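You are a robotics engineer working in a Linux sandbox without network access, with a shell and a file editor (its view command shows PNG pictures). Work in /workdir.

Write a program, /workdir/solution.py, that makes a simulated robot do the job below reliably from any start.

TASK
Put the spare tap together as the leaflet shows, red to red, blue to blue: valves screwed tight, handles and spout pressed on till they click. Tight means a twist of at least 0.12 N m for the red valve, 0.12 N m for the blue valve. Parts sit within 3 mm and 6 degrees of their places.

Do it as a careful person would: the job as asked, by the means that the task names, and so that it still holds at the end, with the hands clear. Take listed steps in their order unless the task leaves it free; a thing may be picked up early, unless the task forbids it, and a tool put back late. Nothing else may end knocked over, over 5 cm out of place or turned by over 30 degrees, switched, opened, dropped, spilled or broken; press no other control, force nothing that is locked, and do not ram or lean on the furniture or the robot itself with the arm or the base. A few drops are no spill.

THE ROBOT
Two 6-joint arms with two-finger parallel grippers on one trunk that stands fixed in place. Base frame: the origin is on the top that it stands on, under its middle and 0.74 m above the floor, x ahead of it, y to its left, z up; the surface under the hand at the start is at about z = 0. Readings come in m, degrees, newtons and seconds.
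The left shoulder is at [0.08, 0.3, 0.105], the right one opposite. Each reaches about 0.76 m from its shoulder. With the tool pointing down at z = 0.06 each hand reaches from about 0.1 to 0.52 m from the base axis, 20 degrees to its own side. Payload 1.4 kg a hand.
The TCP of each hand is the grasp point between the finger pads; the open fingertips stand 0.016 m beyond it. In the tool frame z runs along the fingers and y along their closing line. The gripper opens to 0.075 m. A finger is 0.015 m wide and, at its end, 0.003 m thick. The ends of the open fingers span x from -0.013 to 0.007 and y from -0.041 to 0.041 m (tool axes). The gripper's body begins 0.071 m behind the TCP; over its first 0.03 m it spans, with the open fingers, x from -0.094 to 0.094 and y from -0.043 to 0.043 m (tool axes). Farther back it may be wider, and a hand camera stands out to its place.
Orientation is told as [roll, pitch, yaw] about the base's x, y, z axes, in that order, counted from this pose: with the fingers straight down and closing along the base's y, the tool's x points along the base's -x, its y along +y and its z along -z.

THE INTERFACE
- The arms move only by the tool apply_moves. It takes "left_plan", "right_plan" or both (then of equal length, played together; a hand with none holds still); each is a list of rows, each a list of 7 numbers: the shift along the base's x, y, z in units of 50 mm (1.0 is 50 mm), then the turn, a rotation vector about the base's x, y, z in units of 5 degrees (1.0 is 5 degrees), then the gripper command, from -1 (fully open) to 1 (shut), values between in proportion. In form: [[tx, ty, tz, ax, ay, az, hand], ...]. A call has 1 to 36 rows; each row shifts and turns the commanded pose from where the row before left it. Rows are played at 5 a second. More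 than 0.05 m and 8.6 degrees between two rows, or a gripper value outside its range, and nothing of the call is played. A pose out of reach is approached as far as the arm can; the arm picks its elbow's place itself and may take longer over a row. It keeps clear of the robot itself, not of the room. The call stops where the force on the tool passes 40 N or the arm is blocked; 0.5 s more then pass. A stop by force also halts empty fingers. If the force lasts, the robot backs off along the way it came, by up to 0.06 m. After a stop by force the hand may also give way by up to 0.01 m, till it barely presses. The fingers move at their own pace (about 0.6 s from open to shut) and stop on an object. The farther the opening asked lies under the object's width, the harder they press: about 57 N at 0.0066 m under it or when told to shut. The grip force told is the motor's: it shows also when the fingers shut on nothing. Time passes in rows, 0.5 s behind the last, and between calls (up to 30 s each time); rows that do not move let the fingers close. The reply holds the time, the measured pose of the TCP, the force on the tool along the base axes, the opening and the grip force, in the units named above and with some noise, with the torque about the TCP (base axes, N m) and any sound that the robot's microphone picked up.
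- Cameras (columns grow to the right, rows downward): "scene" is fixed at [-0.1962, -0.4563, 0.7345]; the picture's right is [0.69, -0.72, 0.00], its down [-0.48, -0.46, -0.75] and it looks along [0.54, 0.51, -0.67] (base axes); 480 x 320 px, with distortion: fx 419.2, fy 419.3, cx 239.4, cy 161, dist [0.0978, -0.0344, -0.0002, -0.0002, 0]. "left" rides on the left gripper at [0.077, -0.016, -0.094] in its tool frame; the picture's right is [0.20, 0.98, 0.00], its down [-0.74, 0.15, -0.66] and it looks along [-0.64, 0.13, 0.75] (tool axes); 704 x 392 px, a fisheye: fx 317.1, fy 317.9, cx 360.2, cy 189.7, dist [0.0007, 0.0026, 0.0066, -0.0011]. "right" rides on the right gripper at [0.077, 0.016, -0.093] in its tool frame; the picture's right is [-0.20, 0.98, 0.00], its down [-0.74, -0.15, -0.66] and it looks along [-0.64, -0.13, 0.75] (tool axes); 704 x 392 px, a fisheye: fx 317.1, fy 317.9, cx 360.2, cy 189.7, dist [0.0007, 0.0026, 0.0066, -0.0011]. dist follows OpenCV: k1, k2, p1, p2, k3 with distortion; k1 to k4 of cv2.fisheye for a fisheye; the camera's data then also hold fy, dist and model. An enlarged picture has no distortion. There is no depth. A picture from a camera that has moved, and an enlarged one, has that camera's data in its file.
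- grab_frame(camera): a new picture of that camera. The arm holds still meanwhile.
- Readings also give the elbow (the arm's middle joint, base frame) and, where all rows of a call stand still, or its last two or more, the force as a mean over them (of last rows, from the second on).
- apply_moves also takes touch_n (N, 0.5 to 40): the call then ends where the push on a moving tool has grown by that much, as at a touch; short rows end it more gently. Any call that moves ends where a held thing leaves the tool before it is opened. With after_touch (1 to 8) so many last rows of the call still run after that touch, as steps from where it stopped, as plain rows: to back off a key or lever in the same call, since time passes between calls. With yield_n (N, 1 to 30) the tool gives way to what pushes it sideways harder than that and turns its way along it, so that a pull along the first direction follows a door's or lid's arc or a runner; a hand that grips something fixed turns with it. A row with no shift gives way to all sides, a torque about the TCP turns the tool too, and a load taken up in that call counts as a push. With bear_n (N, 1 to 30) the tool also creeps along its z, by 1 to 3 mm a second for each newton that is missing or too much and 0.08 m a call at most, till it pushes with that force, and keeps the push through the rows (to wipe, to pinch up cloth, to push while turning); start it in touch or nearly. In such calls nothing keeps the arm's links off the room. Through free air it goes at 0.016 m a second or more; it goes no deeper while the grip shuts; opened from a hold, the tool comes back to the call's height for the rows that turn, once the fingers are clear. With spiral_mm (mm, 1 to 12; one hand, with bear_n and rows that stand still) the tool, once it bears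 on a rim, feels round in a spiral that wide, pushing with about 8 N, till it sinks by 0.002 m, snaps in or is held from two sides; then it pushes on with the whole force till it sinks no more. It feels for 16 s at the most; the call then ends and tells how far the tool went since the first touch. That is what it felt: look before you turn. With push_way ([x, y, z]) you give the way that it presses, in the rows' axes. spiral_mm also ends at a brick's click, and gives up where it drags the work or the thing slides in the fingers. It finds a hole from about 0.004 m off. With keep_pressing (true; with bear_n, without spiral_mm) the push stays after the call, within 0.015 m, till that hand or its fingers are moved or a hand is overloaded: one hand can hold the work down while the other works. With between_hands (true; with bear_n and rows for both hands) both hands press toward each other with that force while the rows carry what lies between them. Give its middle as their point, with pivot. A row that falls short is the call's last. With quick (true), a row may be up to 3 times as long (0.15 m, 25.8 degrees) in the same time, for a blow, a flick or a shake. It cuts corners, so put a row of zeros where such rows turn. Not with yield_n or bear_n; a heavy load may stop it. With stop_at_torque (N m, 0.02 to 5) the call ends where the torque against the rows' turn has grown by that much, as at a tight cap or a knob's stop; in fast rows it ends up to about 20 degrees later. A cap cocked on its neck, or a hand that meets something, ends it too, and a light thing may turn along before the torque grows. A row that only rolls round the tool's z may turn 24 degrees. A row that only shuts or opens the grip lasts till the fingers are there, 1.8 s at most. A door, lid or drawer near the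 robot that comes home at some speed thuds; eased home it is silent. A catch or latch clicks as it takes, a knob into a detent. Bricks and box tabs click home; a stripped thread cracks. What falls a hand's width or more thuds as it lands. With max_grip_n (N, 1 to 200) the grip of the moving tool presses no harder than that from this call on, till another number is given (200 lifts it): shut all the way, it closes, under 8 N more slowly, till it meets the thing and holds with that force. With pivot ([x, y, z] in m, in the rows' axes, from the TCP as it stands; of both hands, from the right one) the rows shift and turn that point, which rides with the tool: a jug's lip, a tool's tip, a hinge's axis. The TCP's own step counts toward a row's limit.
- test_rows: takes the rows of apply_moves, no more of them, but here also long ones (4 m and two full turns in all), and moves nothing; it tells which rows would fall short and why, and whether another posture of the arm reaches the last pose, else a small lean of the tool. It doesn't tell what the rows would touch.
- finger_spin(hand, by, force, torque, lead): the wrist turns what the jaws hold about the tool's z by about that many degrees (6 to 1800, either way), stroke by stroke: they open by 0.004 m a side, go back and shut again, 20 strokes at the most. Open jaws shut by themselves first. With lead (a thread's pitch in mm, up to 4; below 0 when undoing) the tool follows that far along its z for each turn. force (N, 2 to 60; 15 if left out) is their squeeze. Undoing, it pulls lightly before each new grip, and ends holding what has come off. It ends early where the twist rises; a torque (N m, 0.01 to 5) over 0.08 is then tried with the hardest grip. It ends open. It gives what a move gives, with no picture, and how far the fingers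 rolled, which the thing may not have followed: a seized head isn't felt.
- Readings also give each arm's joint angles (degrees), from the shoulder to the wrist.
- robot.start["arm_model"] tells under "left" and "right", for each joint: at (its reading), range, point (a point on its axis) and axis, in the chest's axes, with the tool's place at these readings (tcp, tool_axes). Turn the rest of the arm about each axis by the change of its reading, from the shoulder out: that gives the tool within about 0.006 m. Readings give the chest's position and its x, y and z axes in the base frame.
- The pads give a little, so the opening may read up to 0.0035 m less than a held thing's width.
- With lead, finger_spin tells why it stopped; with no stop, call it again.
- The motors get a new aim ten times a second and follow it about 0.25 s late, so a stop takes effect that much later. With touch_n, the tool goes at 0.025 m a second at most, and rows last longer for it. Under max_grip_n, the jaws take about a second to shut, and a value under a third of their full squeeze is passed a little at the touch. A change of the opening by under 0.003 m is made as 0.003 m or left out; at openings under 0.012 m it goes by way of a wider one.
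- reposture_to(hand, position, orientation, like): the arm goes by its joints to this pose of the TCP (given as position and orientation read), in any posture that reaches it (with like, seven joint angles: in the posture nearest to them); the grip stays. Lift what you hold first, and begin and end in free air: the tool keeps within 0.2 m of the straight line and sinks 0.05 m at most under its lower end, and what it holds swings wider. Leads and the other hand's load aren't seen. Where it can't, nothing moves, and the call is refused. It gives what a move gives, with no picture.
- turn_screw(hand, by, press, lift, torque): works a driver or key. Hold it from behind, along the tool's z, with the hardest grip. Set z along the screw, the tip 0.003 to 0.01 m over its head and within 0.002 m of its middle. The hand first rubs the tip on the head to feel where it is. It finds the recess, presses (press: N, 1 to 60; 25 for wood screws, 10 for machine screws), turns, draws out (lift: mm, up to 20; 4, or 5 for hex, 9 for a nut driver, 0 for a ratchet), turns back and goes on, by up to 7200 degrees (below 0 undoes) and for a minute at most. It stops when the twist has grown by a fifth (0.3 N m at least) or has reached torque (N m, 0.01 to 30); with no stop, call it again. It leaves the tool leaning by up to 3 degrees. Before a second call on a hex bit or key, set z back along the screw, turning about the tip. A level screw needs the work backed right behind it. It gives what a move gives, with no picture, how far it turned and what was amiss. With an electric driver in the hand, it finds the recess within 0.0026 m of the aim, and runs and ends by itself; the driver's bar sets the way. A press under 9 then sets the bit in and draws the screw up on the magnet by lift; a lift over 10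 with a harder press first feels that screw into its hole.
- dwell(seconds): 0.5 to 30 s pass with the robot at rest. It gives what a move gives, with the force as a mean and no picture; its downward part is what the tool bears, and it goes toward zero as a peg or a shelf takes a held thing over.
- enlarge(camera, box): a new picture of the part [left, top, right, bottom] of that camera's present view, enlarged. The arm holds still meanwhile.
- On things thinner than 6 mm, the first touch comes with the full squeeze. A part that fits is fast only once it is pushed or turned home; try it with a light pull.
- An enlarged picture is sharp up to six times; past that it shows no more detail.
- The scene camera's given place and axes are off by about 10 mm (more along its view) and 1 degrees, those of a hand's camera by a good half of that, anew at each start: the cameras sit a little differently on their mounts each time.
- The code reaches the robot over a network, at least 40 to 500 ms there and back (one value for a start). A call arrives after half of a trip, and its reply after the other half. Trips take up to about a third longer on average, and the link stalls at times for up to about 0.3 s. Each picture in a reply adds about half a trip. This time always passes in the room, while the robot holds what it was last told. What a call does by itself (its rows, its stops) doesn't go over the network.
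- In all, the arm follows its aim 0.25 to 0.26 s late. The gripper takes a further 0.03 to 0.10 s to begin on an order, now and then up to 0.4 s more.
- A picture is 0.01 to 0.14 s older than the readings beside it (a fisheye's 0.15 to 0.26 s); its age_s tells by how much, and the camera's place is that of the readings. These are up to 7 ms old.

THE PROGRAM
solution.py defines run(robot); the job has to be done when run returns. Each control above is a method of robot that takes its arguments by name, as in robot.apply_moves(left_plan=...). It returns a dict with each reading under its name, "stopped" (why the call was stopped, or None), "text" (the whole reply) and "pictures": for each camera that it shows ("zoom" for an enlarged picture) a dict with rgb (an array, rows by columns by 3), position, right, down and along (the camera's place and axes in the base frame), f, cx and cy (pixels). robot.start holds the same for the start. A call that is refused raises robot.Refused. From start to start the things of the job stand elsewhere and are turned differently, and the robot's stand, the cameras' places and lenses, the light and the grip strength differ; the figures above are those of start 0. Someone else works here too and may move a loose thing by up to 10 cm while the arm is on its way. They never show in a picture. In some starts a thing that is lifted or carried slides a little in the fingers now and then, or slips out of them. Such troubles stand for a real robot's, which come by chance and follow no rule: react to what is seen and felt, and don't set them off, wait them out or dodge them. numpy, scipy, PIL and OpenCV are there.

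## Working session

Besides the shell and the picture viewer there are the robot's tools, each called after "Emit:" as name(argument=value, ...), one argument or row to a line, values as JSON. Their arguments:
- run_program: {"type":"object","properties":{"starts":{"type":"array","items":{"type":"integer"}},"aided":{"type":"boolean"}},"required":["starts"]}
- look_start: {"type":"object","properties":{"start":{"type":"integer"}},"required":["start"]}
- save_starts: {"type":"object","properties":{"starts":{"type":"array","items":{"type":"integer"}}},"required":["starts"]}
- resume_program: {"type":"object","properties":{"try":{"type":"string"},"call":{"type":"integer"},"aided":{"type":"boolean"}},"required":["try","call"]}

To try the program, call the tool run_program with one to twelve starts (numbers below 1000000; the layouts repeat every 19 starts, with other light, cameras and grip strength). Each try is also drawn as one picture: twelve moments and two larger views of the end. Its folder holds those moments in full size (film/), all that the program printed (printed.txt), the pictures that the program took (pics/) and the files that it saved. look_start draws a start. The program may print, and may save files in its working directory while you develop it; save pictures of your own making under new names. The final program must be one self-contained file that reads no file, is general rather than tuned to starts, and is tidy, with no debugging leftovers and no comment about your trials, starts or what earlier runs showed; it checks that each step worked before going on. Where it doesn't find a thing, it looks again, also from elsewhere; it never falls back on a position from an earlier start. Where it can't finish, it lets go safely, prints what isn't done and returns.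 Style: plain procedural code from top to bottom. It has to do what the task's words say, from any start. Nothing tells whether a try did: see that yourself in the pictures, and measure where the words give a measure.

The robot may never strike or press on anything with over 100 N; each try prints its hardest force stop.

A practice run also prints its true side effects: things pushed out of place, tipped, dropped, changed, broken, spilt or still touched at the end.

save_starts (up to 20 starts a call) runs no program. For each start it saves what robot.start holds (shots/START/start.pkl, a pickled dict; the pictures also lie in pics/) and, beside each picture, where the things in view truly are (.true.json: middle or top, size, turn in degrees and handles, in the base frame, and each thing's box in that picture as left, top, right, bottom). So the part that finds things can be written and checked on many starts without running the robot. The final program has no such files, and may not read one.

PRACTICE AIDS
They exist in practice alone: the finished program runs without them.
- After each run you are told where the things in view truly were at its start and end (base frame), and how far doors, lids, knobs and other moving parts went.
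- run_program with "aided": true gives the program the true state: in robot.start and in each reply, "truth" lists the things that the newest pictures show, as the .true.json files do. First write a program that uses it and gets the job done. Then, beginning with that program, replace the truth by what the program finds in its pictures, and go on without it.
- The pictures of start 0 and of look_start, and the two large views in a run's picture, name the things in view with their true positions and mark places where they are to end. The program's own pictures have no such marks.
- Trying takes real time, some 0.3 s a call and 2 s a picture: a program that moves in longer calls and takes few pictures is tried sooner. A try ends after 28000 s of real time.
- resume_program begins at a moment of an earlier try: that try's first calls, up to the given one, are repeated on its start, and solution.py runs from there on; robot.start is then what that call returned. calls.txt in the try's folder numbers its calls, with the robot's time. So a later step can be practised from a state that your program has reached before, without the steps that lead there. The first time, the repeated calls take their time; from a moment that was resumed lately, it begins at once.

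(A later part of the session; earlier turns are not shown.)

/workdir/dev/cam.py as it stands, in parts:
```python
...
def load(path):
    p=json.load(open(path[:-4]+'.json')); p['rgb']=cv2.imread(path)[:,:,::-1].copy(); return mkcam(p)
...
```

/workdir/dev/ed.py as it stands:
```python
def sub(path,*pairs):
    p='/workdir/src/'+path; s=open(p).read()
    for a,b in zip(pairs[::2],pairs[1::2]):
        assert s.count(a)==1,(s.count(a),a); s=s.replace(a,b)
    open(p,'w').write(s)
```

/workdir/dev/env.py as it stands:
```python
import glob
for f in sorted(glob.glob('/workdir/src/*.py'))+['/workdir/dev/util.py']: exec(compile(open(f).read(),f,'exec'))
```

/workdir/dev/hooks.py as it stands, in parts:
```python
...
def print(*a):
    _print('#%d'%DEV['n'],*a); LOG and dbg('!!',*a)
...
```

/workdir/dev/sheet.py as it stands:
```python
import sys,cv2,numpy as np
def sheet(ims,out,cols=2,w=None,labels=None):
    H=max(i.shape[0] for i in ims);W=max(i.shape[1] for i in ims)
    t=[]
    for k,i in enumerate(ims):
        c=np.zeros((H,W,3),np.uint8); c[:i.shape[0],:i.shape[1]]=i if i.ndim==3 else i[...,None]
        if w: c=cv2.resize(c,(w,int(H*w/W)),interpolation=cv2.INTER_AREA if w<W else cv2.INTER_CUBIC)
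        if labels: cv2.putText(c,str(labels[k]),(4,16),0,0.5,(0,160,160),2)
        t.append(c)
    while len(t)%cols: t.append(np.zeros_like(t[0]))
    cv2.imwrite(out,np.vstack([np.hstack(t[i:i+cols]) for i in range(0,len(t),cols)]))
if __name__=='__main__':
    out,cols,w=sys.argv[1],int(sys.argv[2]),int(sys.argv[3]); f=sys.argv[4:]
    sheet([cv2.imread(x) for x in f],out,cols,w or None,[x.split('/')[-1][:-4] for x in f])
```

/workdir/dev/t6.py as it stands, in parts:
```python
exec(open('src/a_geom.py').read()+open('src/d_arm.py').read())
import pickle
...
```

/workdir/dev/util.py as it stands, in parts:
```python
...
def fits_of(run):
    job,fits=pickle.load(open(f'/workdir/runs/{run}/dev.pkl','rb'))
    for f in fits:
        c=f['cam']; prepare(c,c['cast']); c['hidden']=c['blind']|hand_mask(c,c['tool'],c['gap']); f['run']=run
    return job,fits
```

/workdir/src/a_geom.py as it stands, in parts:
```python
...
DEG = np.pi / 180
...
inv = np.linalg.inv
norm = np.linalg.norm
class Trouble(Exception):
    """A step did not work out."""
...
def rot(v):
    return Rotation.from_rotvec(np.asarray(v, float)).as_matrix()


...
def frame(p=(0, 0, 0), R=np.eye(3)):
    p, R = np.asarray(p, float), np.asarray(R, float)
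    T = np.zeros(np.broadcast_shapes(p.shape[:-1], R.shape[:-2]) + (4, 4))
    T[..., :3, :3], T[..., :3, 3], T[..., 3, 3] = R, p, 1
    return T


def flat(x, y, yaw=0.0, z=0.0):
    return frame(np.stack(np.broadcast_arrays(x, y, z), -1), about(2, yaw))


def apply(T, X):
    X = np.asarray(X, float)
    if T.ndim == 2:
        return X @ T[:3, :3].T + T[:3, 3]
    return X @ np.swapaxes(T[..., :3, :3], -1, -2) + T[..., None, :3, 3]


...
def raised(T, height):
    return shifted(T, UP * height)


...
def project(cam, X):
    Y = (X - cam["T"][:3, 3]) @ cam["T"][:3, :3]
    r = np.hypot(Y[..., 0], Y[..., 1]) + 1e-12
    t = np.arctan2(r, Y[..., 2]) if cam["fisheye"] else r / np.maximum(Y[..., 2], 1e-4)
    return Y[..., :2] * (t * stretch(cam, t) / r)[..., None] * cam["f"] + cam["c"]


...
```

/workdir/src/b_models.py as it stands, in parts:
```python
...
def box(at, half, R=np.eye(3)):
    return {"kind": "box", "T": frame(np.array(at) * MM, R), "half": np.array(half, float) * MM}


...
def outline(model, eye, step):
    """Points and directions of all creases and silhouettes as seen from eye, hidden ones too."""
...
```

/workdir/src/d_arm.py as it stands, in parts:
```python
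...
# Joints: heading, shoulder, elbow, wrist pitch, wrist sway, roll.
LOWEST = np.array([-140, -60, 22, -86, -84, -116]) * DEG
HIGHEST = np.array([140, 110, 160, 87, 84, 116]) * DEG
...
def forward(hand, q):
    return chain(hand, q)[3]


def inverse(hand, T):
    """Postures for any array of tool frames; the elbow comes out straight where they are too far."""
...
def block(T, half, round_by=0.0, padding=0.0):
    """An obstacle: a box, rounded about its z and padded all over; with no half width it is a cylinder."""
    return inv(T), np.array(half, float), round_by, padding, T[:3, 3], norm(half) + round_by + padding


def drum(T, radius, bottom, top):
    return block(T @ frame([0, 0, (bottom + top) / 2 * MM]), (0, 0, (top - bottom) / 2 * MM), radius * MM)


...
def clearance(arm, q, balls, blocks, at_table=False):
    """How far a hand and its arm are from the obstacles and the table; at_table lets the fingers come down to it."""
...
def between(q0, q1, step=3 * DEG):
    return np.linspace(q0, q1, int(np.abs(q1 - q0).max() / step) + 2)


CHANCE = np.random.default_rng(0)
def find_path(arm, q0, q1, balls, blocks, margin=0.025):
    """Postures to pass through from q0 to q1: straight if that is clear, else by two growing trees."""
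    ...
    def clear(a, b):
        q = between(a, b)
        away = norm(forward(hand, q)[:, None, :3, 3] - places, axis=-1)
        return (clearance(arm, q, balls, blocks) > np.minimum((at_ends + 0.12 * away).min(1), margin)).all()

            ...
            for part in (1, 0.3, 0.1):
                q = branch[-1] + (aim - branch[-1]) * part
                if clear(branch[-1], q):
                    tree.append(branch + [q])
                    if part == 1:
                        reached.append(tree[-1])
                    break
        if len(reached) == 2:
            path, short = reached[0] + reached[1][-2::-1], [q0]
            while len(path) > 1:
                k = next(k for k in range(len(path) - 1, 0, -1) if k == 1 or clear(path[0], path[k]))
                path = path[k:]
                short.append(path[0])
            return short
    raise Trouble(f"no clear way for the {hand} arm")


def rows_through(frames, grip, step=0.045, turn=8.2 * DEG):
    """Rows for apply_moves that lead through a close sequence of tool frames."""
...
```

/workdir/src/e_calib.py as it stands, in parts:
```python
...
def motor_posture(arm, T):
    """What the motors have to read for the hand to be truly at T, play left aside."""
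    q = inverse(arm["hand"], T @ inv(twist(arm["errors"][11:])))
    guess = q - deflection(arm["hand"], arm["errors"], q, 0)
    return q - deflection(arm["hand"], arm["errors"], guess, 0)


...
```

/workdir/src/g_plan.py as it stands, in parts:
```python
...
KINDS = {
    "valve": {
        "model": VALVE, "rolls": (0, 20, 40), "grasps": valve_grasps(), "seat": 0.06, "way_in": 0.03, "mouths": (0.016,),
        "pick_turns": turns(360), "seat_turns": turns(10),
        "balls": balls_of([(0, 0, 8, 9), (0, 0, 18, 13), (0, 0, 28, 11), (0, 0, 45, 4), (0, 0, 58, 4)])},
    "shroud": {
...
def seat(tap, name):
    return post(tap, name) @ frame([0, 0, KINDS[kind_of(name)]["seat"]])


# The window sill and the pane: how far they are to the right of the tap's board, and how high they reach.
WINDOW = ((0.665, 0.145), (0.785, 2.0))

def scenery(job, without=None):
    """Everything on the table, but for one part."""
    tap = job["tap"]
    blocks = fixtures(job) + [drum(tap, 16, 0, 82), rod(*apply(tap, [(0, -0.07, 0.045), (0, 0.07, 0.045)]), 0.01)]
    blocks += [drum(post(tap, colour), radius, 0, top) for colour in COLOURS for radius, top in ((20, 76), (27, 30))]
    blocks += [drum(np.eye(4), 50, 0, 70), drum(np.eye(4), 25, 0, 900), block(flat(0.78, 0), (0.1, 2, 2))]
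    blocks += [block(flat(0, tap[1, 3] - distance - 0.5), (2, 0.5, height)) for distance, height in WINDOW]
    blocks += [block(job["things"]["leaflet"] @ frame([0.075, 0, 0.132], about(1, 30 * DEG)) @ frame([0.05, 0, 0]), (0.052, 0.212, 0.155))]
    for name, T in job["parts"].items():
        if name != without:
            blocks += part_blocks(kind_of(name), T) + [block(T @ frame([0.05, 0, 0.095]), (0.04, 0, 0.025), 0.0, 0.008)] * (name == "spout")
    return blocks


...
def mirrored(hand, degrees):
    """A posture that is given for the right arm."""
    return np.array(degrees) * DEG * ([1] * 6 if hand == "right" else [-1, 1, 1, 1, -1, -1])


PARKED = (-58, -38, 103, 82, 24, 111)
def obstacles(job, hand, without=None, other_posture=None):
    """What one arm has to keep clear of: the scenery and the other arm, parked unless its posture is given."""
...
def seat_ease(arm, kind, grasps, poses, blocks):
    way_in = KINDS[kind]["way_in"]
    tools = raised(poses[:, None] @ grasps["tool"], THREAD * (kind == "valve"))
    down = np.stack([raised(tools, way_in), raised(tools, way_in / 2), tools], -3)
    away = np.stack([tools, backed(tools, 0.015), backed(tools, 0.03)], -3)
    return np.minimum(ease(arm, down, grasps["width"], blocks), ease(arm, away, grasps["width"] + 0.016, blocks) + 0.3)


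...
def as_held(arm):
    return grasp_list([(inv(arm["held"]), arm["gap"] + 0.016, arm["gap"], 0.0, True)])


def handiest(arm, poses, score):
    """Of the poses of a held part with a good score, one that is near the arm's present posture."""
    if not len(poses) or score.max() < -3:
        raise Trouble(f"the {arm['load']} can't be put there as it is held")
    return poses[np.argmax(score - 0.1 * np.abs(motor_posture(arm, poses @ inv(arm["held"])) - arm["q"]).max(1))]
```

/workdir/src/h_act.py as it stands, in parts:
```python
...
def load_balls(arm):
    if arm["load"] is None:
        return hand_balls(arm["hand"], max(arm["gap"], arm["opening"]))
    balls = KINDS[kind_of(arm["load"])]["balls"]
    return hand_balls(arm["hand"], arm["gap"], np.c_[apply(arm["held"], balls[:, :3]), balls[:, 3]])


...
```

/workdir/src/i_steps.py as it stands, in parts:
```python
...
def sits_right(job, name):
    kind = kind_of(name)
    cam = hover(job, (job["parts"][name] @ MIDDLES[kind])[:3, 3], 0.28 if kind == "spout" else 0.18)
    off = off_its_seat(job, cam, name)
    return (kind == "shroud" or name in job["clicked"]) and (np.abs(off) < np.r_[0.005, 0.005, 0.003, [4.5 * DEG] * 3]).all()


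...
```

```bash
cd /workdir; cp solution.py dev/best_025.py; f(){ cut -c1-${3:-190} runs/025_start$1/log.txt | grep -v "fit tap\|^miss" | sed 's/; the commanded.*//' | sed -n "$2"; }; f 6 1,42p; echo; grep -n "mark spout" runs/025_start6/log.txt; awk '/mark lined_spout/{p=1} p' runs/025_start6/log.txt | grep -v "fit tap\|^miss" | cut -c1-150 | head -50
```

```text
{'spout': array([ 224., -116.,   30.]), 'red valve': array([ 158., -243.,   15.]), 'blue valve': array([ 435., -210.,   15.]), 'blue handle': array([347., 121.,  -0.]), 'red handle': array([
== mark red_valve call 16 t 17.6
   d001 fit valve q=0.70 n=191 moved [-4.8  1.5  1.6  4.3 -5.3 29.2]
   d002 fit valve q=0.69 n=688 moved [-0.7 -0.  -0.2  0.  -0.2  1.5]
   d003 fit holder q=0.77 n=250 moved [-0.5 -0.1  5.3  1.2  0.8 -0.6]
   d004 fit valve q=0.64 n=120 moved [  1.5  -3.8  -3.6   5.3  -1.7 -24.3]
red valve {'opening': 0.023, 'width': 0.019, 'cost': 1.26, 'seats': False, 'score': -1.9961548316761597, 'hand': 'right', 'to_seat': False} [-0.98  0.   -0.17] [ 0.32 -0.31  0.02]
   d005 fit valve q=0.73 n=168 moved [ 2.7  0.6 -3.4 -0.   0.9 33.6]
   d006 fit valve q=0.71 n=570 moved [-1.3  0.9 -0.4  0.1  0.5 -2.2]
   d007 fit valve q=0.68 n=178 moved [ 1.2 -1.7  1.   0.   0.1 32.3]
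   d008 fit valve q=0.66 n=645 moved [-0.7  0.7 -0.2  0.2 -0.  -0.6]
gap 0.0 0.019 [-0.8  0.3 16.4]
!! red valve: the fingers missed the red valve
   d010 fit valve q=0.22 n=158 moved [ 1.2 -8.  -0.9 -6.6 10.1  4.8]
   d011 fit valve q=0.72 n=151 moved [ 1.3 -0.2  0.2  3.1  2.4  0.6]
   d012 fit valve q=0.68 n=550 moved [-1.7  0.1 -0.4  0.2  0.5 -0.5]
red valve {'opening': 0.074, 'width': 0.062, 'cost': 0.74, 'seats': False, 'score': -0.19031246606992935, 'hand': 'left', 'to_seat': False} [-0.   -0.99  0.1 ] [0.15 0.1  0.02]
   #41 left {} F [0.0, 3.5, -1.1] gap 0.0749 | left hand out of reach, approached as far as the arm can: row 17 (row 17: the arm would meet the other arm; short by 0.012 m and 3.0 degrees)
   #42 left {} F [-0.1, -1.9, 0.6] gap 0.0749 | left hand out of reach, approached as far as the arm can: row 1 (row 1: the arm would meet the other arm; short by 0.013 m and 4.0 degrees)
!! red valve: the left arm didn't get where it should
   d013 fit valve q=0.71 n=138 moved [-0.1  0.2  0.8 -0.3 -0.5 -1.4]
   d014 fit valve q=0.66 n=478 moved [ 0.1  0.  -0.5  0.4  0.5  1.9]
   d015 fit valve q=0.64 n=117 moved [ 4.1  1.9  1.   3.4 -3.5 10.2]
red valve {'opening': 0.074, 'width': 0.062, 'cost': 0.74, 'seats': False, 'score': -0.9214301204281927, 'hand': 'left', 'to_seat': False} [-0.   -0.99  0.1 ] [ 0.35 -0.04  0.02]
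   d016 fit valve q=0.74 n=149 moved [-0.6  2.8  0.1 -0.7  0.1 -0.6]
   d017 fit valve q=0.76 n=410 moved [ 0.3  0.8 -0.3  0.7 -0.1  1.9]
   d018 fit valve q=0.72 n=167 moved [-0.   0.8  0.3 -0.2 -0.2 -0.7]
   d019 fit valve q=0.75 n=428 moved [-0.1  0.5 -0.3  0.4  0.2  1.7]
   #58 left {} F [0.3, 1.7, 0.0] gap 0.0749 | left hand out of reach, approached as far as the arm can: row 2 (row 2: the arm would meet the robot's body; short by 0.003 m and 0.0 degrees)
   #59 left {} F [0.2, 1.7, 0.0] gap 0.0749 | left hand out of reach, approached as far as the arm can: row 1 (row 1: the arm would meet the robot's body; short by 0.004 m and 0.0 degrees)
gap 0.0614 0.062 [0.5 0.  1. ]
   d020 fit valve q=0.74 n=217 moved [ 4.2  0.4  0.2  0.3 -0.3  2.4]
   d021 fit valve q=0.69 n=526 moved [-1.8 -0.9 -0.3 -0.3  0.6 -0.7]
   d022 fit valve q=0.79 n=217 moved [ 1.1  0.3  0.2  0.3 -0.9  2.5]
   d023 fit valve q=0.72 n=523 moved [-1.1 -0.5 -0.3 -0.5  1.  -0.8]
   at [-7.29  0.05 -0.25 -0.02 -0.01 -0.  ]
   #70 left {'bear_n': 2} F [0.0, -1.0, -1.2] gap 0.0614 | 
put down [-2.05 -0.28  0.53 -0.01 -0.09 -0.08]
   d025 fit valve q=0.69 n=195 moved [-0.7 -0.5  0.7  0.9  0.1  2.8]
   d026 fit valve q=0.74 n=658 moved [ 1.6 -0.2 -0.8 -0.1  2.9 -1.9]
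red valve {'opening': 0.044, 'width': 0.022, 'cost': 0.05181818181818176, 'seats': True, 'score': 1.5997054464404057, 'hand': 'left', 'to_seat': True} [ 0.87  0.   -0.5 ] [0.23 0.21 0.06]
   d027 fit valve q=0.73 n=177 moved [-0.1 -1.5 -3.2 -0.4 -0.2 -0.2]

368:== mark spout call 529 t 954.5
== mark lined_spout call 574 t 1004.5
   #575 left {'bear_n': 4} F [0.1, 1.5, 2.0] gap 0.0172 | 
   at [ 2.59  3.3   3.03  2.19 -0.22  0.37]
   at [ 2.59  3.3   3.03  2.19 -0.22  0.37]
   d231 fit spout q=0.59 n=194 moved [ 0.2  1.3 -1.   0.1 -1.8 -0.1]
   d232 fit spout q=0.64 n=173 moved [-1.2 -1.7  0.6  0.2  0.2 -0.9]
   sunk [ 1.98  2.95  3.1   0.49  0.61 -0.28]
   push 3 [0.1 1.  7.4] [0.09, -0.07, 0.0]
   push 6 [ 2.3  0.8 11.7] [0.08, -0.07, 0.01]
   #581 left {} F [2.6, 1.4, 17.4] gap 0.0172 | heard: snap
   push 9 [ 2.6  1.4 17.4] [0.2, 0.07, -0.08]
   eased [-2.  -0.9 -3.2]
== mark on_spout call 584 t 1021.7
   d235 fit spout q=0.54 n=158 moved [ 0.6  1.7  2.9 -0.6  0.3 -0.1]
   d236 fit spout q=0.58 n=390 moved [-1.  -0.9  0.6 -0.1  0.1  0.7]
seat spout [-0.39  0.8   3.57 -0.73  0.39  0.58]
!! spout: it doesn't sit right yet
   d238 fit spout q=0.56 n=158 moved [ 0.4 -0.3  0.2  0.8 -0.2 -0.9]
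   d239 fit spout q=0.58 n=390 moved [-1.1 -0.6  0.6 -0.5 -0.3  0.9]
spout {'opening': 0.046, 'width': 0.018, 'cost': 0.12312790918067001, 'seats': True, 'score': 1.87687209081933, 'hand': 'left', 'to_seat': True} [ 0.3
   d240 fit spout q=0.60 n=221 moved [ 0.  -1.9 -1.2  0.2  0.6  0.4]
   d241 fit spout q=0.68 n=270 moved [ 0.4  0.1 -0.2  0.3 -0.7 -0.2]
   d242 fit spout q=0.68 n=255 moved [ 0.1  0.6  0.2 -0.   0.2 -0.3]
   d243 fit spout q=0.68 n=292 moved [ 0.2 -0.2 -0.  -0.1  0.   0.1]
gap 0.0169 0.018 [-2.2 -0.5 -0.8]
   #605 left {} F [-1.0, 0.9, -2.0] gap 0.0169 | heard: pop
   d244 fit spout q=0.67 n=187 moved [-0.4  0.5 -0.7 -0.6  0.5  0.6]
   d245 fit spout q=0.65 n=181 moved [ 0.1 -0.3 -0.1  0.5 -0.2  0.1]
   d247 fit spout q=0.67 n=187 moved [-0.1  0.1  0.2 -0.5  0.2 -0. ]
   d248 fit spout q=0.63 n=181 moved [ 0.1 -0.  -0.2  0.3 -0.2  0. ]
   d250 fit spout q=0.67 n=187 moved [-0.1  0.3 -0.2 -0.2  0.1 -0. ]
   d251 fit spout q=0.67 n=178 moved [ 0.1 -0.4  0.2  0.4 -0.2  0.1]
== mark lined_spout call 614 t 1064.0
   #615 left {'bear_n': 4} F [0.2, 4.2, 7.3] gap 0.0169 | 
   at [ 1.85  2.76  2.58  0.2  -0.85 -0.55]
   at [ 1.85  2.76  2.58  0.2  -0.85 -0.55]
   d253 fit spout q=0.64 n=191 moved [-1.4 -0.4 -0.2 -0.2 -0.7  0.6]
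   d254 fit spout q=0.64 n=173 moved [ 1.4  0.5  0.3 -0.1 -0.9  0.5]
   sunk [ 0.65  0.18  3.48 -0.85  0.02  1.02]
   push 3 [-0.1  3.  11.4] [0.2, -0.07, 0.03]
   #620 left {} F [0.1, 6.4, 15.7] gap 0.0169 | heard: snap
   push 6 [ 0.1  6.4 15.7] [0.05, -0.19, -0.02]
   eased [-1.9  3.9  5.1]
== mark on_spout call 623 t 1079.4
   d257 fit spout q=0.57 n=158 moved [0.3 1.7 1.5 0.1 0.5 0.1]
   d258 fit spout q=0.59 n=387 moved [-1.  -1.6  1.4 -0.7 -0.1  0.9]
seat spout [-0.65  0.14  2.92 -0.65  0.38  0.97]
!! DONE ['red valve', 'blue valve', 'red shroud', 'blue shroud', 'red handle', 'blue handle', 'spout']
```

```bash
cd /workdir && grep -B14 -A8 "#351" runs/025_start7/log.txt | cut -c1-200 | sed 's/; the commanded.*//' | grep -v "fit tap"; echo; grep -B8 -A8 "met something" runs/025_start9/log.txt | cut -c1-200| grep -v "fit tap"; echo;  grep -B8 -A22 "fingers missed" runs/025_start10/log.txt | cut -c1-200| grep -v "fit tap"
```

```text
   d107 fit shroud q=0.72 n=67 moved [-0.1  0.   0.8  0.4 -0.6  6.2]
   d108 fit shroud q=0.75 n=310 moved [  0.4   0.2  -0.9  -0.5   0.2 -11.2]
seat blue shroud [ 0.28  0.25 -0.04 -0.07 -0.39 -0.  ]
== mark red_handle call 330 t 607.4
   d109 fit handle q=0.60 n=170 moved [ 2.5  4.  -9.7  0.  -0.9 -0.1]
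   d110 fit handle q=0.54 n=624 moved [-0.2  0.3  1.7  1.9  0.5 -0.2]
red handle {'opening': 0.056, 'width': 0.026, 'cost': 0.08163265306122448, 'seats': True, 'score': 1.906769605105283, 'hand': 'left', 'to_seat': True} [-0.17  0.   -0.98] [0.28 0.06 0.11]
   d111 fit handle q=0.59 n=182 moved [ 3.1 -5.7 -3.7  0.4  1.3 -2. ]
   d112 fit handle q=0.53 n=648 moved [ 0.7  0.1  0.5 -0.1 -0.2  0.5]
   d113 fit handle q=0.60 n=215 moved [-1.1 -2.1  0.1  0.   0.5 -0.7]
   d114 fit handle q=0.58 n=697 moved [ 0.3  0.4 -0.7 -0.  -0.4  1.4]
gap 0.0257 0.026 [ 1.4 -0.3  2.4]
   d115 fit handle q=0.58 n=148 moved [ 0.8  0.5 -3.6 -1.  -0.  -0.9]
   d116 fit handle q=0.58 n=565 moved [-0.   0.   0.7  1.   0.1  0.2]
   #351 left {} F [-1.9, 0.5, -3.2] gap 0.0256 | stops so far: 1, the hardest at 40 N stopped in row 3 (left hand): the force on the tool passed its limit at 40 N (the readings are from after the stop
!! red handle: the left arm was stopped on its way: stopped in row 3 (left hand): the force on the tool passed its limit at 40 N (the readings are from after the stop)
   #352 left {} F [1.0, -1.4, 0.1] gap 0.025 | stops so far: 1, the hardest at 40 N
   d117 fit handle q=0.65 n=151 moved [-0.4  0.4 -3.3 -1.7 -6.4 -1.7]
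   d118 fit handle q=0.65 n=548 moved [-1.  -0.2  1.3  0.6 -0.9  0.8]
   #355 left {} F [0.8, 0.5, -1.2] gap 0.025 | stops so far: 1, the hardest at 40 N
   #356 left {} F [-0.5, 0.8, -0.3] gap 0.025 | stops so far: 1, the hardest at 40 N
   at [ 0.46  0.83  6.29 -0.08 -0.   -0.09]
   #357 left {'bear_n': 2} F [-0.2, 0.3, -0.5] gap 0.025 | stops so far: 1, the hardest at 40 N

   d047 fit handle q=0.61 n=104 moved [-0.4 -0.2  0.1  0.3 -0.5  1.5]
   d048 fit handle q=0.55 n=97 moved [ 1.4  0.1 -1.7 -0.   0.  -5.2]
red shroud {'opening': 0.066, 'width': 0.038, 'cost': 0.0, 'seats': True, 'score': 1.5609789839601915, 'hand': 'left', 'to_seat': True} [ 0.  0. -1.] [0.22 0.26 0.08]
   d049 fit shroud q=0.46 n=118 moved [ 0.2 -1.4 -0.8  0.8 -0.4 -0.1]
   d050 fit shroud q=0.61 n=411 moved [ 0.5  0.1  0.6 -1.1  0.7 -1.6]
   d051 fit shroud q=0.50 n=133 moved [-0.7 -0.7 -1.5  0.3 -0.4  0.1]
   d052 fit shroud q=0.61 n=436 moved [ 0.7  0.7  1.3 -0.3  0.4  1.7]
   #221 left {} F [0.2, 0.8, 1.3] gap 0.066 | left hand out of reach, approached as far as the arm can: row 1 (row 1: the arm would meet the robot's body; short by 0.011 m and 0.0 degrees)
!! red shroud: the left hand met something
   d054 fit shroud q=0.50 n=79 moved [ 1.2  0.7 -0.2  0.8  0.6 -2.7]
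   d055 fit shroud q=0.66 n=369 moved [-0.6 -0.2  1.  -0.7 -0.5 -1.2]
red shroud {'opening': 0.066, 'width': 0.038, 'cost': 0.0, 'seats': True, 'score': 1.5143831737295868, 'hand': 'left', 'to_seat': True} [ 0.  0. -1.] [0.22 0.26 0.08]
   d056 fit shroud q=0.51 n=116 moved [ 0.2  0.5 -0.6 -0.1 -0.8  1.1]
   d057 fit shroud q=0.57 n=401 moved [ 0.8  0.6 -1.2  0.4 -0.4 -2.2]
   d058 fit shroud q=0.55 n=133 moved [-0.3 -0.3 -0.3 -0.4  0.1  0.1]
   d059 fit shroud q=0.60 n=432 moved [ 0.   0.3  0.2  0.4  0.  -1.5]

   d122 fit handle q=0.48 n=173 moved [-0.8 -0.5 -2.9  0.8  1.5 -5. ]
   d123 fit handle q=0.51 n=725 moved [-0.  -1.4  3.9 -1.1  0.8 -1. ]
red handle {'opening': 0.056, 'width': 0.026, 'cost': 0.08163265306122448, 'seats': True, 'score': 1.906926393594723, 'hand': 'left', 'to_seat': True} [-0.17  0.   -0.98] [0.28 0.26 0.11]
   d124 fit handle q=0.47 n=212 moved [ 0.7  3.4 -1.4 -0.5 -0.   1.7]
   d125 fit handle q=0.46 n=655 moved [-1.1 -0.7  2.5  1.1 -0.7  1. ]
   d126 fit handle q=0.47 n=231 moved [ 0.5  0.3 -1.3 -1.1  0.5 -0.7]
   d127 fit handle q=0.47 n=682 moved [-0.8 -0.4  1.4  0.8 -0.3 -0.5]
gap 0.0374 0.026 [-0.2 -0.6  0.3]
!! red handle: the fingers missed the red handle
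   d128 fit handle q=0.52 n=159 moved [ -6.2   4.1  -8.1   2.   -2.1 -11.8]
   d129 fit handle q=0.56 n=637 moved [-0.2 -1.2  9.  -1.   0.2 -0.4]
red handle {'opening': 0.056, 'width': 0.026, 'cost': 0.08163265306122448, 'seats': True, 'score': 1.906926393594723, 'hand': 'left', 'to_seat': True} [-0.17  0.   -0.98] [0.28 0.26 0.11]
   d130 fit handle q=0.46 n=211 moved [-1.  -0.1 -3.1 -1.   0.8  0.3]
   d131 fit handle q=0.49 n=646 moved [ 0.3 -0.8  1.9  0.2  0.4 -0. ]
   d132 fit handle q=0.50 n=228 moved [ 1.   0.7 -0.9 -0.6 -0.1  0.4]
   d133 fit handle q=0.51 n=681 moved [-0.2 -0.1  0.6  0.6  0.1 -0.3]
gap 0.0276 0.026 [-0.2 -0.3  0.5]
   d134 fit handle q=0.53 n=193 moved [ 1.9 -0.   0.   0.3  4.5  0.6]
   d135 fit handle q=0.53 n=574 moved [-0.3  0.2  0.6  0.5  0.1 -0.8]
   #378 left {} F [-1.2, -1.3, -0.6] gap 0.0 | stopped in row 11 (left hand): the held thing left the tool
!! red handle: the left arm was stopped on its way: stopped in row 11 (left hand): the held thing left the tool; the commanded pose is now the measured one
   d136 fit handle q=0.05 n=175 moved [ 0.5  0.9 -0.3 -0.   0.1  1.5]
!! red handle: the red handle is nowhere to be seen
   d138 fit handle q=0.04 n=178 moved [-0.6  3.3  0.1  0.   0.  -4. ]
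   d140 fit handle q=0.38 n=182 moved [ 8.3 -0.2 -8.5 -0.4 -2.1  5.2]
   d141 fit handle q=0.25 n=647 moved [-0.3 -0.5  0.7 -0.7 -0.9  0.9]
   d142 fit handle q=0.30 n=167 moved [ 2.5 -5.7 -4.1 -0.9  0.8 -0.2]
!! red handle: the red handle is nowhere to be seen
```

```bash
cd /workdir && ls runs/025_start7/d11[0-8]* | tr '\n' ' '; python3 dev/sheet.py v/a.jpg 2 704 runs/025_start7/d109* runs/025_start7/d115* ; python3 - <<'E'
exec(open('dev/env.py').read())
job,fits=fits_of('025_start7')
for f in fits:
    if f['k'] in(109,111,115,117): print(f['k'],(f['cam']['q']/DEG).round(),f['cam']['tool'][:3,3].round(3))
print({k:T[:2,3].round(3) for k,T in job['things'].items()})
E
sed -n '349,353p' runs/025_start7/calls.txt; python3 -c "
import cv2;a=cv2.imread('v/a.jpg');print(a.shape);cv2.imwrite('v/a.jpg',a[:400])"
```

```text
runs/025_start7/d110_333_handle.jpg runs/025_start7/d111_336_handle.jpg runs/025_start7/d112_337_handle.jpg runs/025_start7/d113_341_handle.jpg runs/025_start7/d114_342_handle.jpg runs/025_start7/d115_349_handle.jpg runs/025_start7/d116_350_handle.jpg runs/025_start7/d117_353_handle.jpg runs/025_start7/d118_354_handle.jpg 109 [ -6.  20.  94.  38.  11. 112.] [0.53 0.33 0.09]
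111 [  2.  51.  42.  72.   3. -15.] [0.54 0.32 0.06]
115 [  2.  61.  27.  76.   2. -14.] [0.56 0.32 0.05]
117 [-34.  28.  79.  61.  -8.  40.] [0.4  0.09 0.07]
{'leaflet': array([ 0.48, -0.01]), 'holder': array([ 0.41, -0.22]), 'kit': array([0.35, 0.48])}
349 638.2 s grab_frame
350 638.6 s enlarge
351 640.5 s apply_moves
352 645.5 s apply_moves
353 645.6 s grab_frame
(392, 1408, 3)
```

View /workdir/v/a.jpg

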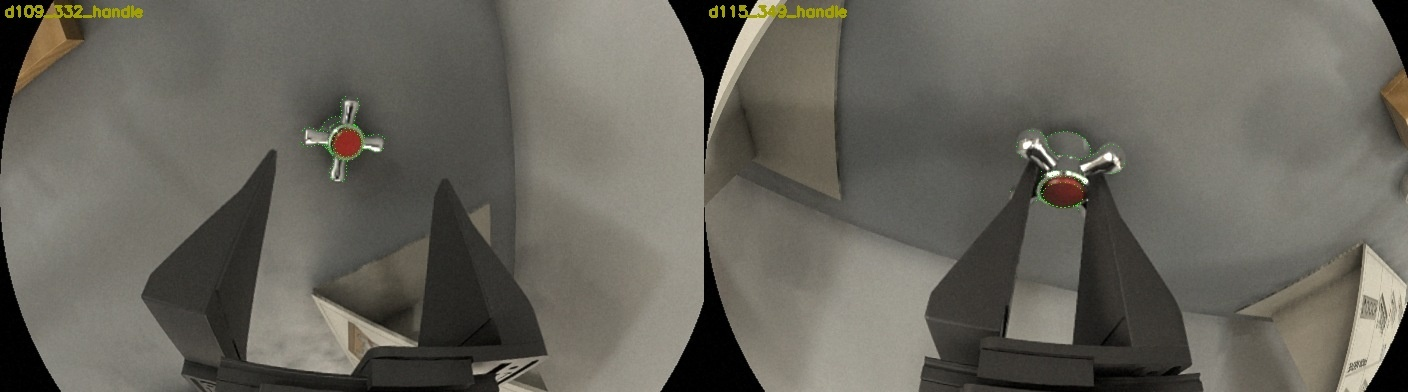

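```bash
cd /workdir && cat > dev/t36.py <<'E'
exec(open('dev/env.py').read())
_,fits=fits_of('025_start7'); f=[f for f in fits if f['k']==116][0]
job=pickle.load(open('runs/025_start7/state_red_handle.pkl','rb'))[0]; arm=job['arms']['left']; name='red handle'; kind='handle'
job['arms']['right']['q']=mirrored('right',PARKED)
arm.update(q=f['cam']['q'],gap=.0257,load=name,held=inv(f['cam']['tool'])@f['T'],opening=0)
seats = seat(job["tap"], name) @ KINDS[kind]["seat_turns"]
pose = handiest(arm, seats, seat_ease(arm, kind, as_held(arm), seats, obstacles(job, arm["hand"], name))[:, 0])
q=motor_posture(arm, raised(pose, KINDS[kind]["way_in"] + 0.004) @ inv(arm["held"])); bl=obstacles(job,'left',name)
for i in range(2):
  c=find_path(arm,arm['q'],q,load_balls(arm),bl); print((np.array(c)/DEG).round())
  path=np.vstack([between(a,b,2*DEG)[1:] for a,b in zip(c[:-1],c[1:])]); rows=rows_through(forward('left',np.vstack([arm['q'],path])),1,.036,6.56*DEG)
  T=forward('left',arm['q'])
  for r in rows[:5]:
    T=frame(T[:3,3]+np.array(r[:3])*.05,rot(np.array(r[3:6])*5*DEG)@T[:3,:3]); qq=inverse('left',T); print('  ',T[:3,3].round(3),(qq/DEG).round(),clearance(arm,qq,load_balls(arm),bl).round(3))
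E
python3 dev/t36.py; ls runs/025_start7/film
```

```text
[[  2.  61.  27.  76.   2. -14.]
 [-27.   1.  33.  87.  -0. -12.]
 [-48.  11.  81.  73.  -1.  -4.]]
   [0.58 0.3  0.09] [  0.  57.  27.  77.   1. -14.] 0.025
   [0.57 0.28 0.12] [ -2.  53.  28.  78.   1. -13.] 0.042
   [0.56 0.26 0.15] [ -4.  49.  28.  78.   1. -13.] 0.036
   [0.56 0.24 0.18] [ -6.  45.  29.  79.   1. -13.] 0.031
   [0.54 0.23 0.21] [ -8.  41.  29.  80.   1. -13.] 0.031
[[  2.  61.  27.  76.   2. -14.]
 [  5.  35.  30.  63.  -2. -11.]
 [-48.  11.  81.  73.  -1.  -4.]]
   [0.59 0.32 0.1 ] [  3.  57.  27.  74.   1. -13.] 0.026
   [0.59 0.32 0.13] [  3.  53.  28.  72.   0. -13.] 0.027
   [0.6  0.32 0.17] [  3.  49.  28.  70.  -0. -13.] 0.031
   [0.6  0.33 0.2 ] [  4.  45.  29.  68.  -1. -12.] 0.037
   [0.6  0.33 0.23] [  4.  42.  29.  66.  -1. -12.] 0.045
00_0s.png
01_41s.png
02_84s.png
03_115s.png
04_150s.png
05_213s.png
06_271s.png
07_391s.png
08_487s.png
09_609s.png
10_843s.png
11_889s.png
```

View /workdir/runs/025_start7/film/09_609s.png

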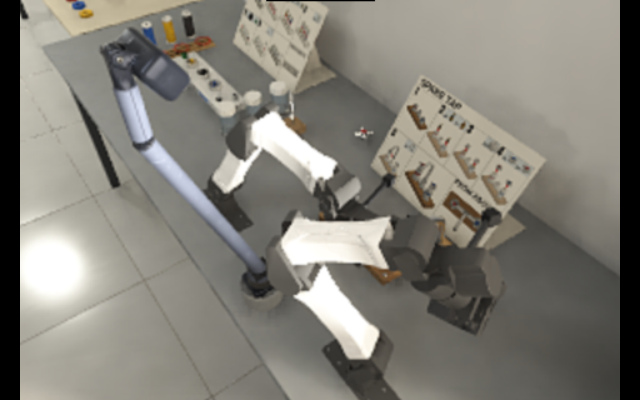

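```bash
cd /workdir && cat > dev/t37.py <<'E'
exec(open('dev/env.py').read())
job,fits=fits_of('025_start7'); ims=[]
for k in(109,115):
    c=[f for f in fits if f['k']==k][0]['cam']; im=c['rgb'][:,:,::-1].copy()
    for x,col in((.66,(0,0,255)),(.70,(0,255,0)),(.74,(255,0,0))):
        for u in project(c,np.array([(x,y,0) for y in np.arange(0,.7,.01)])): cv2.circle(im,tuple(int(v) for v in u),1,col,-1)
    for b in scenery(job):
        if b[1][0]>.04 and b[1].max()<.5:
            X=apply(inv(b[0]),outline([box((0,0,0),b[1]*1e3)],np.zeros(3),.008)[0])
            for u in project(c,X[X[:,2]>-.001]): cv2.circle(im,tuple(int(v) for v in np.clip(u,-99,999)),1,(0,255,255),-1)
    ims.append(im)
cv2.imwrite('v/a.jpg',np.hstack(ims))
E
python3 dev/t37.py
```

```text
(no output)
```

View /workdir/v/a.jpg

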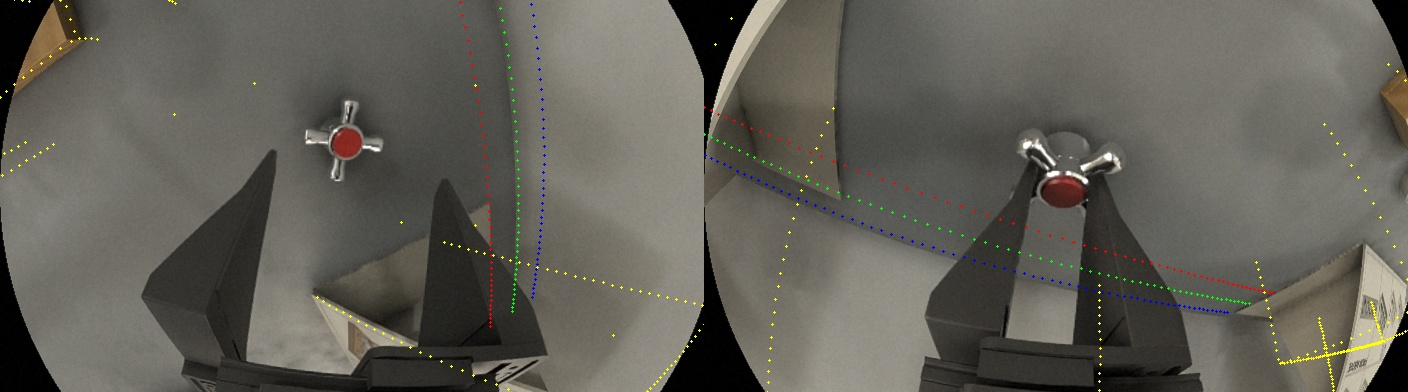

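```bash
cd /workdir && python3 - <<'E'
exec(open('dev/ed.py').read())
sub('d_arm.py',"np.array([-140, -60, 22,","np.array([-140, -60, 30,",
'''            path, short = reached[0] + reached[1][-2::-1], [q0]
            while len(path) > 1:
                k = next(k for k in range(len(path) - 1, 0, -1) if k == 1 or clear(path[0], path[k]))
                path = path[k:]
                short.append(path[0])
            return short
    raise Trouble(f"no clear way for the {hand} arm")
''','''            return shortened(hand, reached[0] + reached[1][-2::-1], clear)
    raise Trouble(f"no clear way for the {hand} arm")


def shortened(hand, path, clear):
    """Cuts a path's corners and pulls it taut, as far as it stays clear."""
    def length(q):
        return norm(np.diff(q, axis=0), axis=1).sum() + 8 * norm(np.diff(forward(hand, q)[:, :3, 3], axis=0), axis=1).sum()

    short = [path[0]]
    while len(path) > 1:
        k = next(k for k in range(len(path) - 1, 0, -1) if k == 1 or clear(path[0], path[k]))
        short += [(path[0] + path[k]) / 2, path[k]]
        path = path[k:]
    for k in CHANCE.integers(1, len(short) - 1, 600):
        a, old, b = short[k - 1:k + 2]
        new = np.clip(old + ((a + b) / 2 - old) * CHANCE.random() + CHANCE.normal(size=6) * 0.1 * CHANCE.random(), LOWEST, HIGHEST)
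        if length(np.array([a, new, b])) < length(np.array([a, old, b])) - 0.002 and clear(a, new) and clear(new, b):
            short[k] = new
    return short
''')
sub('g_plan.py',"drum(np.eye(4), 25, 0, 900), block(flat(0.78, 0), (0.1, 2, 2))]","drum(np.eye(4), 25, 0, 900), block(flat(tap[0, 3] + BACK_WALL + 0.5, 0), (0.5, 2, 2))]",
'''# The window sill and the pane: how far they are to the right of the tap's board, and how high they reach.
WINDOW''','''# The tap's board is fixed in the room: the wall is this far behind it; the sill and the pane are this far to its right, and this high.
BACK_WALL = 0.405
WINDOW''')
sub('i_steps.py','''    return (kind == "shroud" or name in job["clicked"]) and (np.abs(off) < np.r_[0.005, 0.005, 0.003, [4.5 * DEG] * 3]).all()''',
'''    down = abs(off[2]) < 0.003 if kind == "shroud" else name in job["clicked"] and abs(off[2]) < 0.007
    return down and np.abs(off[:2]).max() < 0.005 and np.abs(off[3:]).max() < 4.5 * DEG''')
E
python3 dev/t36.py; time python3 dev/t18.py | awk '{print}' | cut -c1-170
```

```text
[[  2.  61.  27.  76.   2. -14.]
 [ -4.  45.  41.  83.   1. -12.]
 [-16.  32.  54.  83.   1.  -9.]
 [-30.  23.  68.  80.   0.  -7.]
 [-48.  11.  81.  73.  -1.  -4.]]
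   [0.56 0.3  0.08] [  0.  56.  31.  78.   1. -13.] 0.02
   [0.54 0.28 0.1 ] [ -2.  51.  36.  81.   1. -13.] 0.032
   [0.52 0.27 0.12] [ -4.  46.  40.  83.   1. -12.] 0.037
   [0.5  0.24 0.14] [ -7.  42.  44.  83.   1. -11.] 0.024
   [0.48 0.22 0.15] [-10.  38.  48.  83.   1. -10.] 0.032
[[  2.  61.  27.  76.   2. -14.]
 [ -5.  45.  40.  82.   5. -11.]
 [-14.  34.  51.  82.   5.  -7.]
 [-30.  22.  69.  79.   3.  -4.]
 [-48.  11.  81.  73.  -1.  -4.]]
   [0.56 0.3  0.09] [ -0.  56.  31.  78.   3. -13.] 0.021
   [0.54 0.28 0.11] [ -3.  51.  35.  80.   4. -12.] 0.034
   [0.52 0.27 0.13] [ -5.  46.  39.  81.   5. -11.] 0.029
   [0.5  0.24 0.14] [-8. 41. 43. 82.  5. -9.] 0.02
   [0.48 0.22 0.16] [-12.  37.  48.  82.   5.  -8.] 0.038
0 R-96w62/74:1.0>R-65w22/44:1.8 | R+65w22/44:1.4 | L+0:1.5 | L+10:1.5 | L-10:1.9 | L-10:1.9 | R+20z54:1.9 5s
1 L+55w22/44:1.4 | R+70w7/15:0.4>R-70w22/44:1.8 | L+0:1.6 | L+20:0.9 | L-10:1.9 | L-10:1.9 | R+20z54:1.9 4s
2 L-70w22/44:1.6 | L+130w19/27:0.8>L-65w22/44:1.9 | L+10:1.5 | L+10:1.5 | L-10:1.9 | missing | L+20z54:1.2>L+25z39:1.1 5s
3 missing | R-65w22/44:1.9 | R+10:1.5 | R+10:1.5 | R-10:1.9 | R-10:1.9 | missing 1s
4 R-80w22/44:1.2 | R-130w19/33:0.9>R-65w22/44:1.9 | L+0:1.5 | L+10:1.5 | L-10:1.9 | L-10:1.9 | R+20z54:1.4>L+20z54:1.7 6s
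5 R+65w22/44:1.4 | R-130w19/27:0.5>R-70w22/44:1.7 | L+10:1.5 | L+10:1.3 | L-10:1.9 | L-20:1.6 | R+20z54:1.9 4s
6 FAIL | R+60w22/44:1.5 | L+0:1.6 | L+0:1.6 | L-10:1.9 | L-10:1.9 | L+20z54:1.9 3s
7 R+55w22/44:1.3 | L+55w22/44:1.8 | L+0:1.5 | L+10:1.3 | L-10:1.9 | R+0:1.8 | R+20z54:1.9 1s
8 R+55w22/36:1.1 | R+70w22/44:0.8 | R+10:1.5 | R+20:1.3 | R-10:1.9 | R-10:1.7 | R+20z54:1.6 1s
9 L+60w22/44:1.3 | R+65w22/44:1.4 | L+0:1.6 | L+0:1.6 | L-10:1.9 | L+0:1.9 | R+30z55:1.4 1s
10 R-70w22/44:1.6 | R+55w19/27:0.1>R+55w22/44:1.8 | L-10:1.4 | L+0:1.6 | L-10:1.9 | L-10:1.9 | L+20z54:1.9 5s
11 L+55w22/44:1.8 | R-80w22/44:1.2 | L+0:1.6 | L+35:0.3 | L-10:1.9 | L-10:1.9 | L+20z54:1.9 5s
12 R-65w22/44:1.9 | L-110w22/44:1.5>R-65w22/44:1.9 | L+10:1.5 | L+10:1.5 | L-10:1.9 | L-10:1.9 | L+20z54:1.6 5s
13 R+55w22/44:1.8 | R-120w22/44:1.5>R-65w22/44:1.9 | R+0:1.6 | R+0:1.6 | R+0:1.2 | R-30:1.2 | R+20z54:1.9 5s
14 R+90w19/27:0.6>R-65w22/44:1.9 | L-130w19/27:-0.8>R-65w22/44:1.8 | L+10:1.5 | L+10:1.5 | L-10:1.9 | L-10:1.9 | R+20z54:1.3>L+20z54:1.7 6s
15 R+65w22/44:0.9 | R-120w19/41:1.1>R-65w22/44:1.9 | L+0:1.6 | L+0:1.6 | L+0:1.8 | L-10:1.7 | R+20z54:1.4>L+25z54:1.7 5s
16 L+80w19/41:1.3>R-65w22/44:1.9 | R+65w22/44:1.4 | L+0:1.5 | L+10:1.5 | L-10:1.9 | L-10:1.9 | L+20z54:1.9 6s
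17 R-100w22/44:1.5>R-65w22/44:1.9 | R-65w22/44:1.9 | L-10:1.5 | L+10:1.5 | L-10:1.9 | L-10:1.8 | L+20z54:1.8 5s
18 R-120w22/44:1.5>R-70w22/44:1.8 | R-70w22/44:1.2 | L+0:1.5 | L+20:1.3 | L-10:1.9 | R-10:1.9 | R+20z54:1.9 4s
real	1m18.475s
user	1m17.395s
sys	0m1.247s
```

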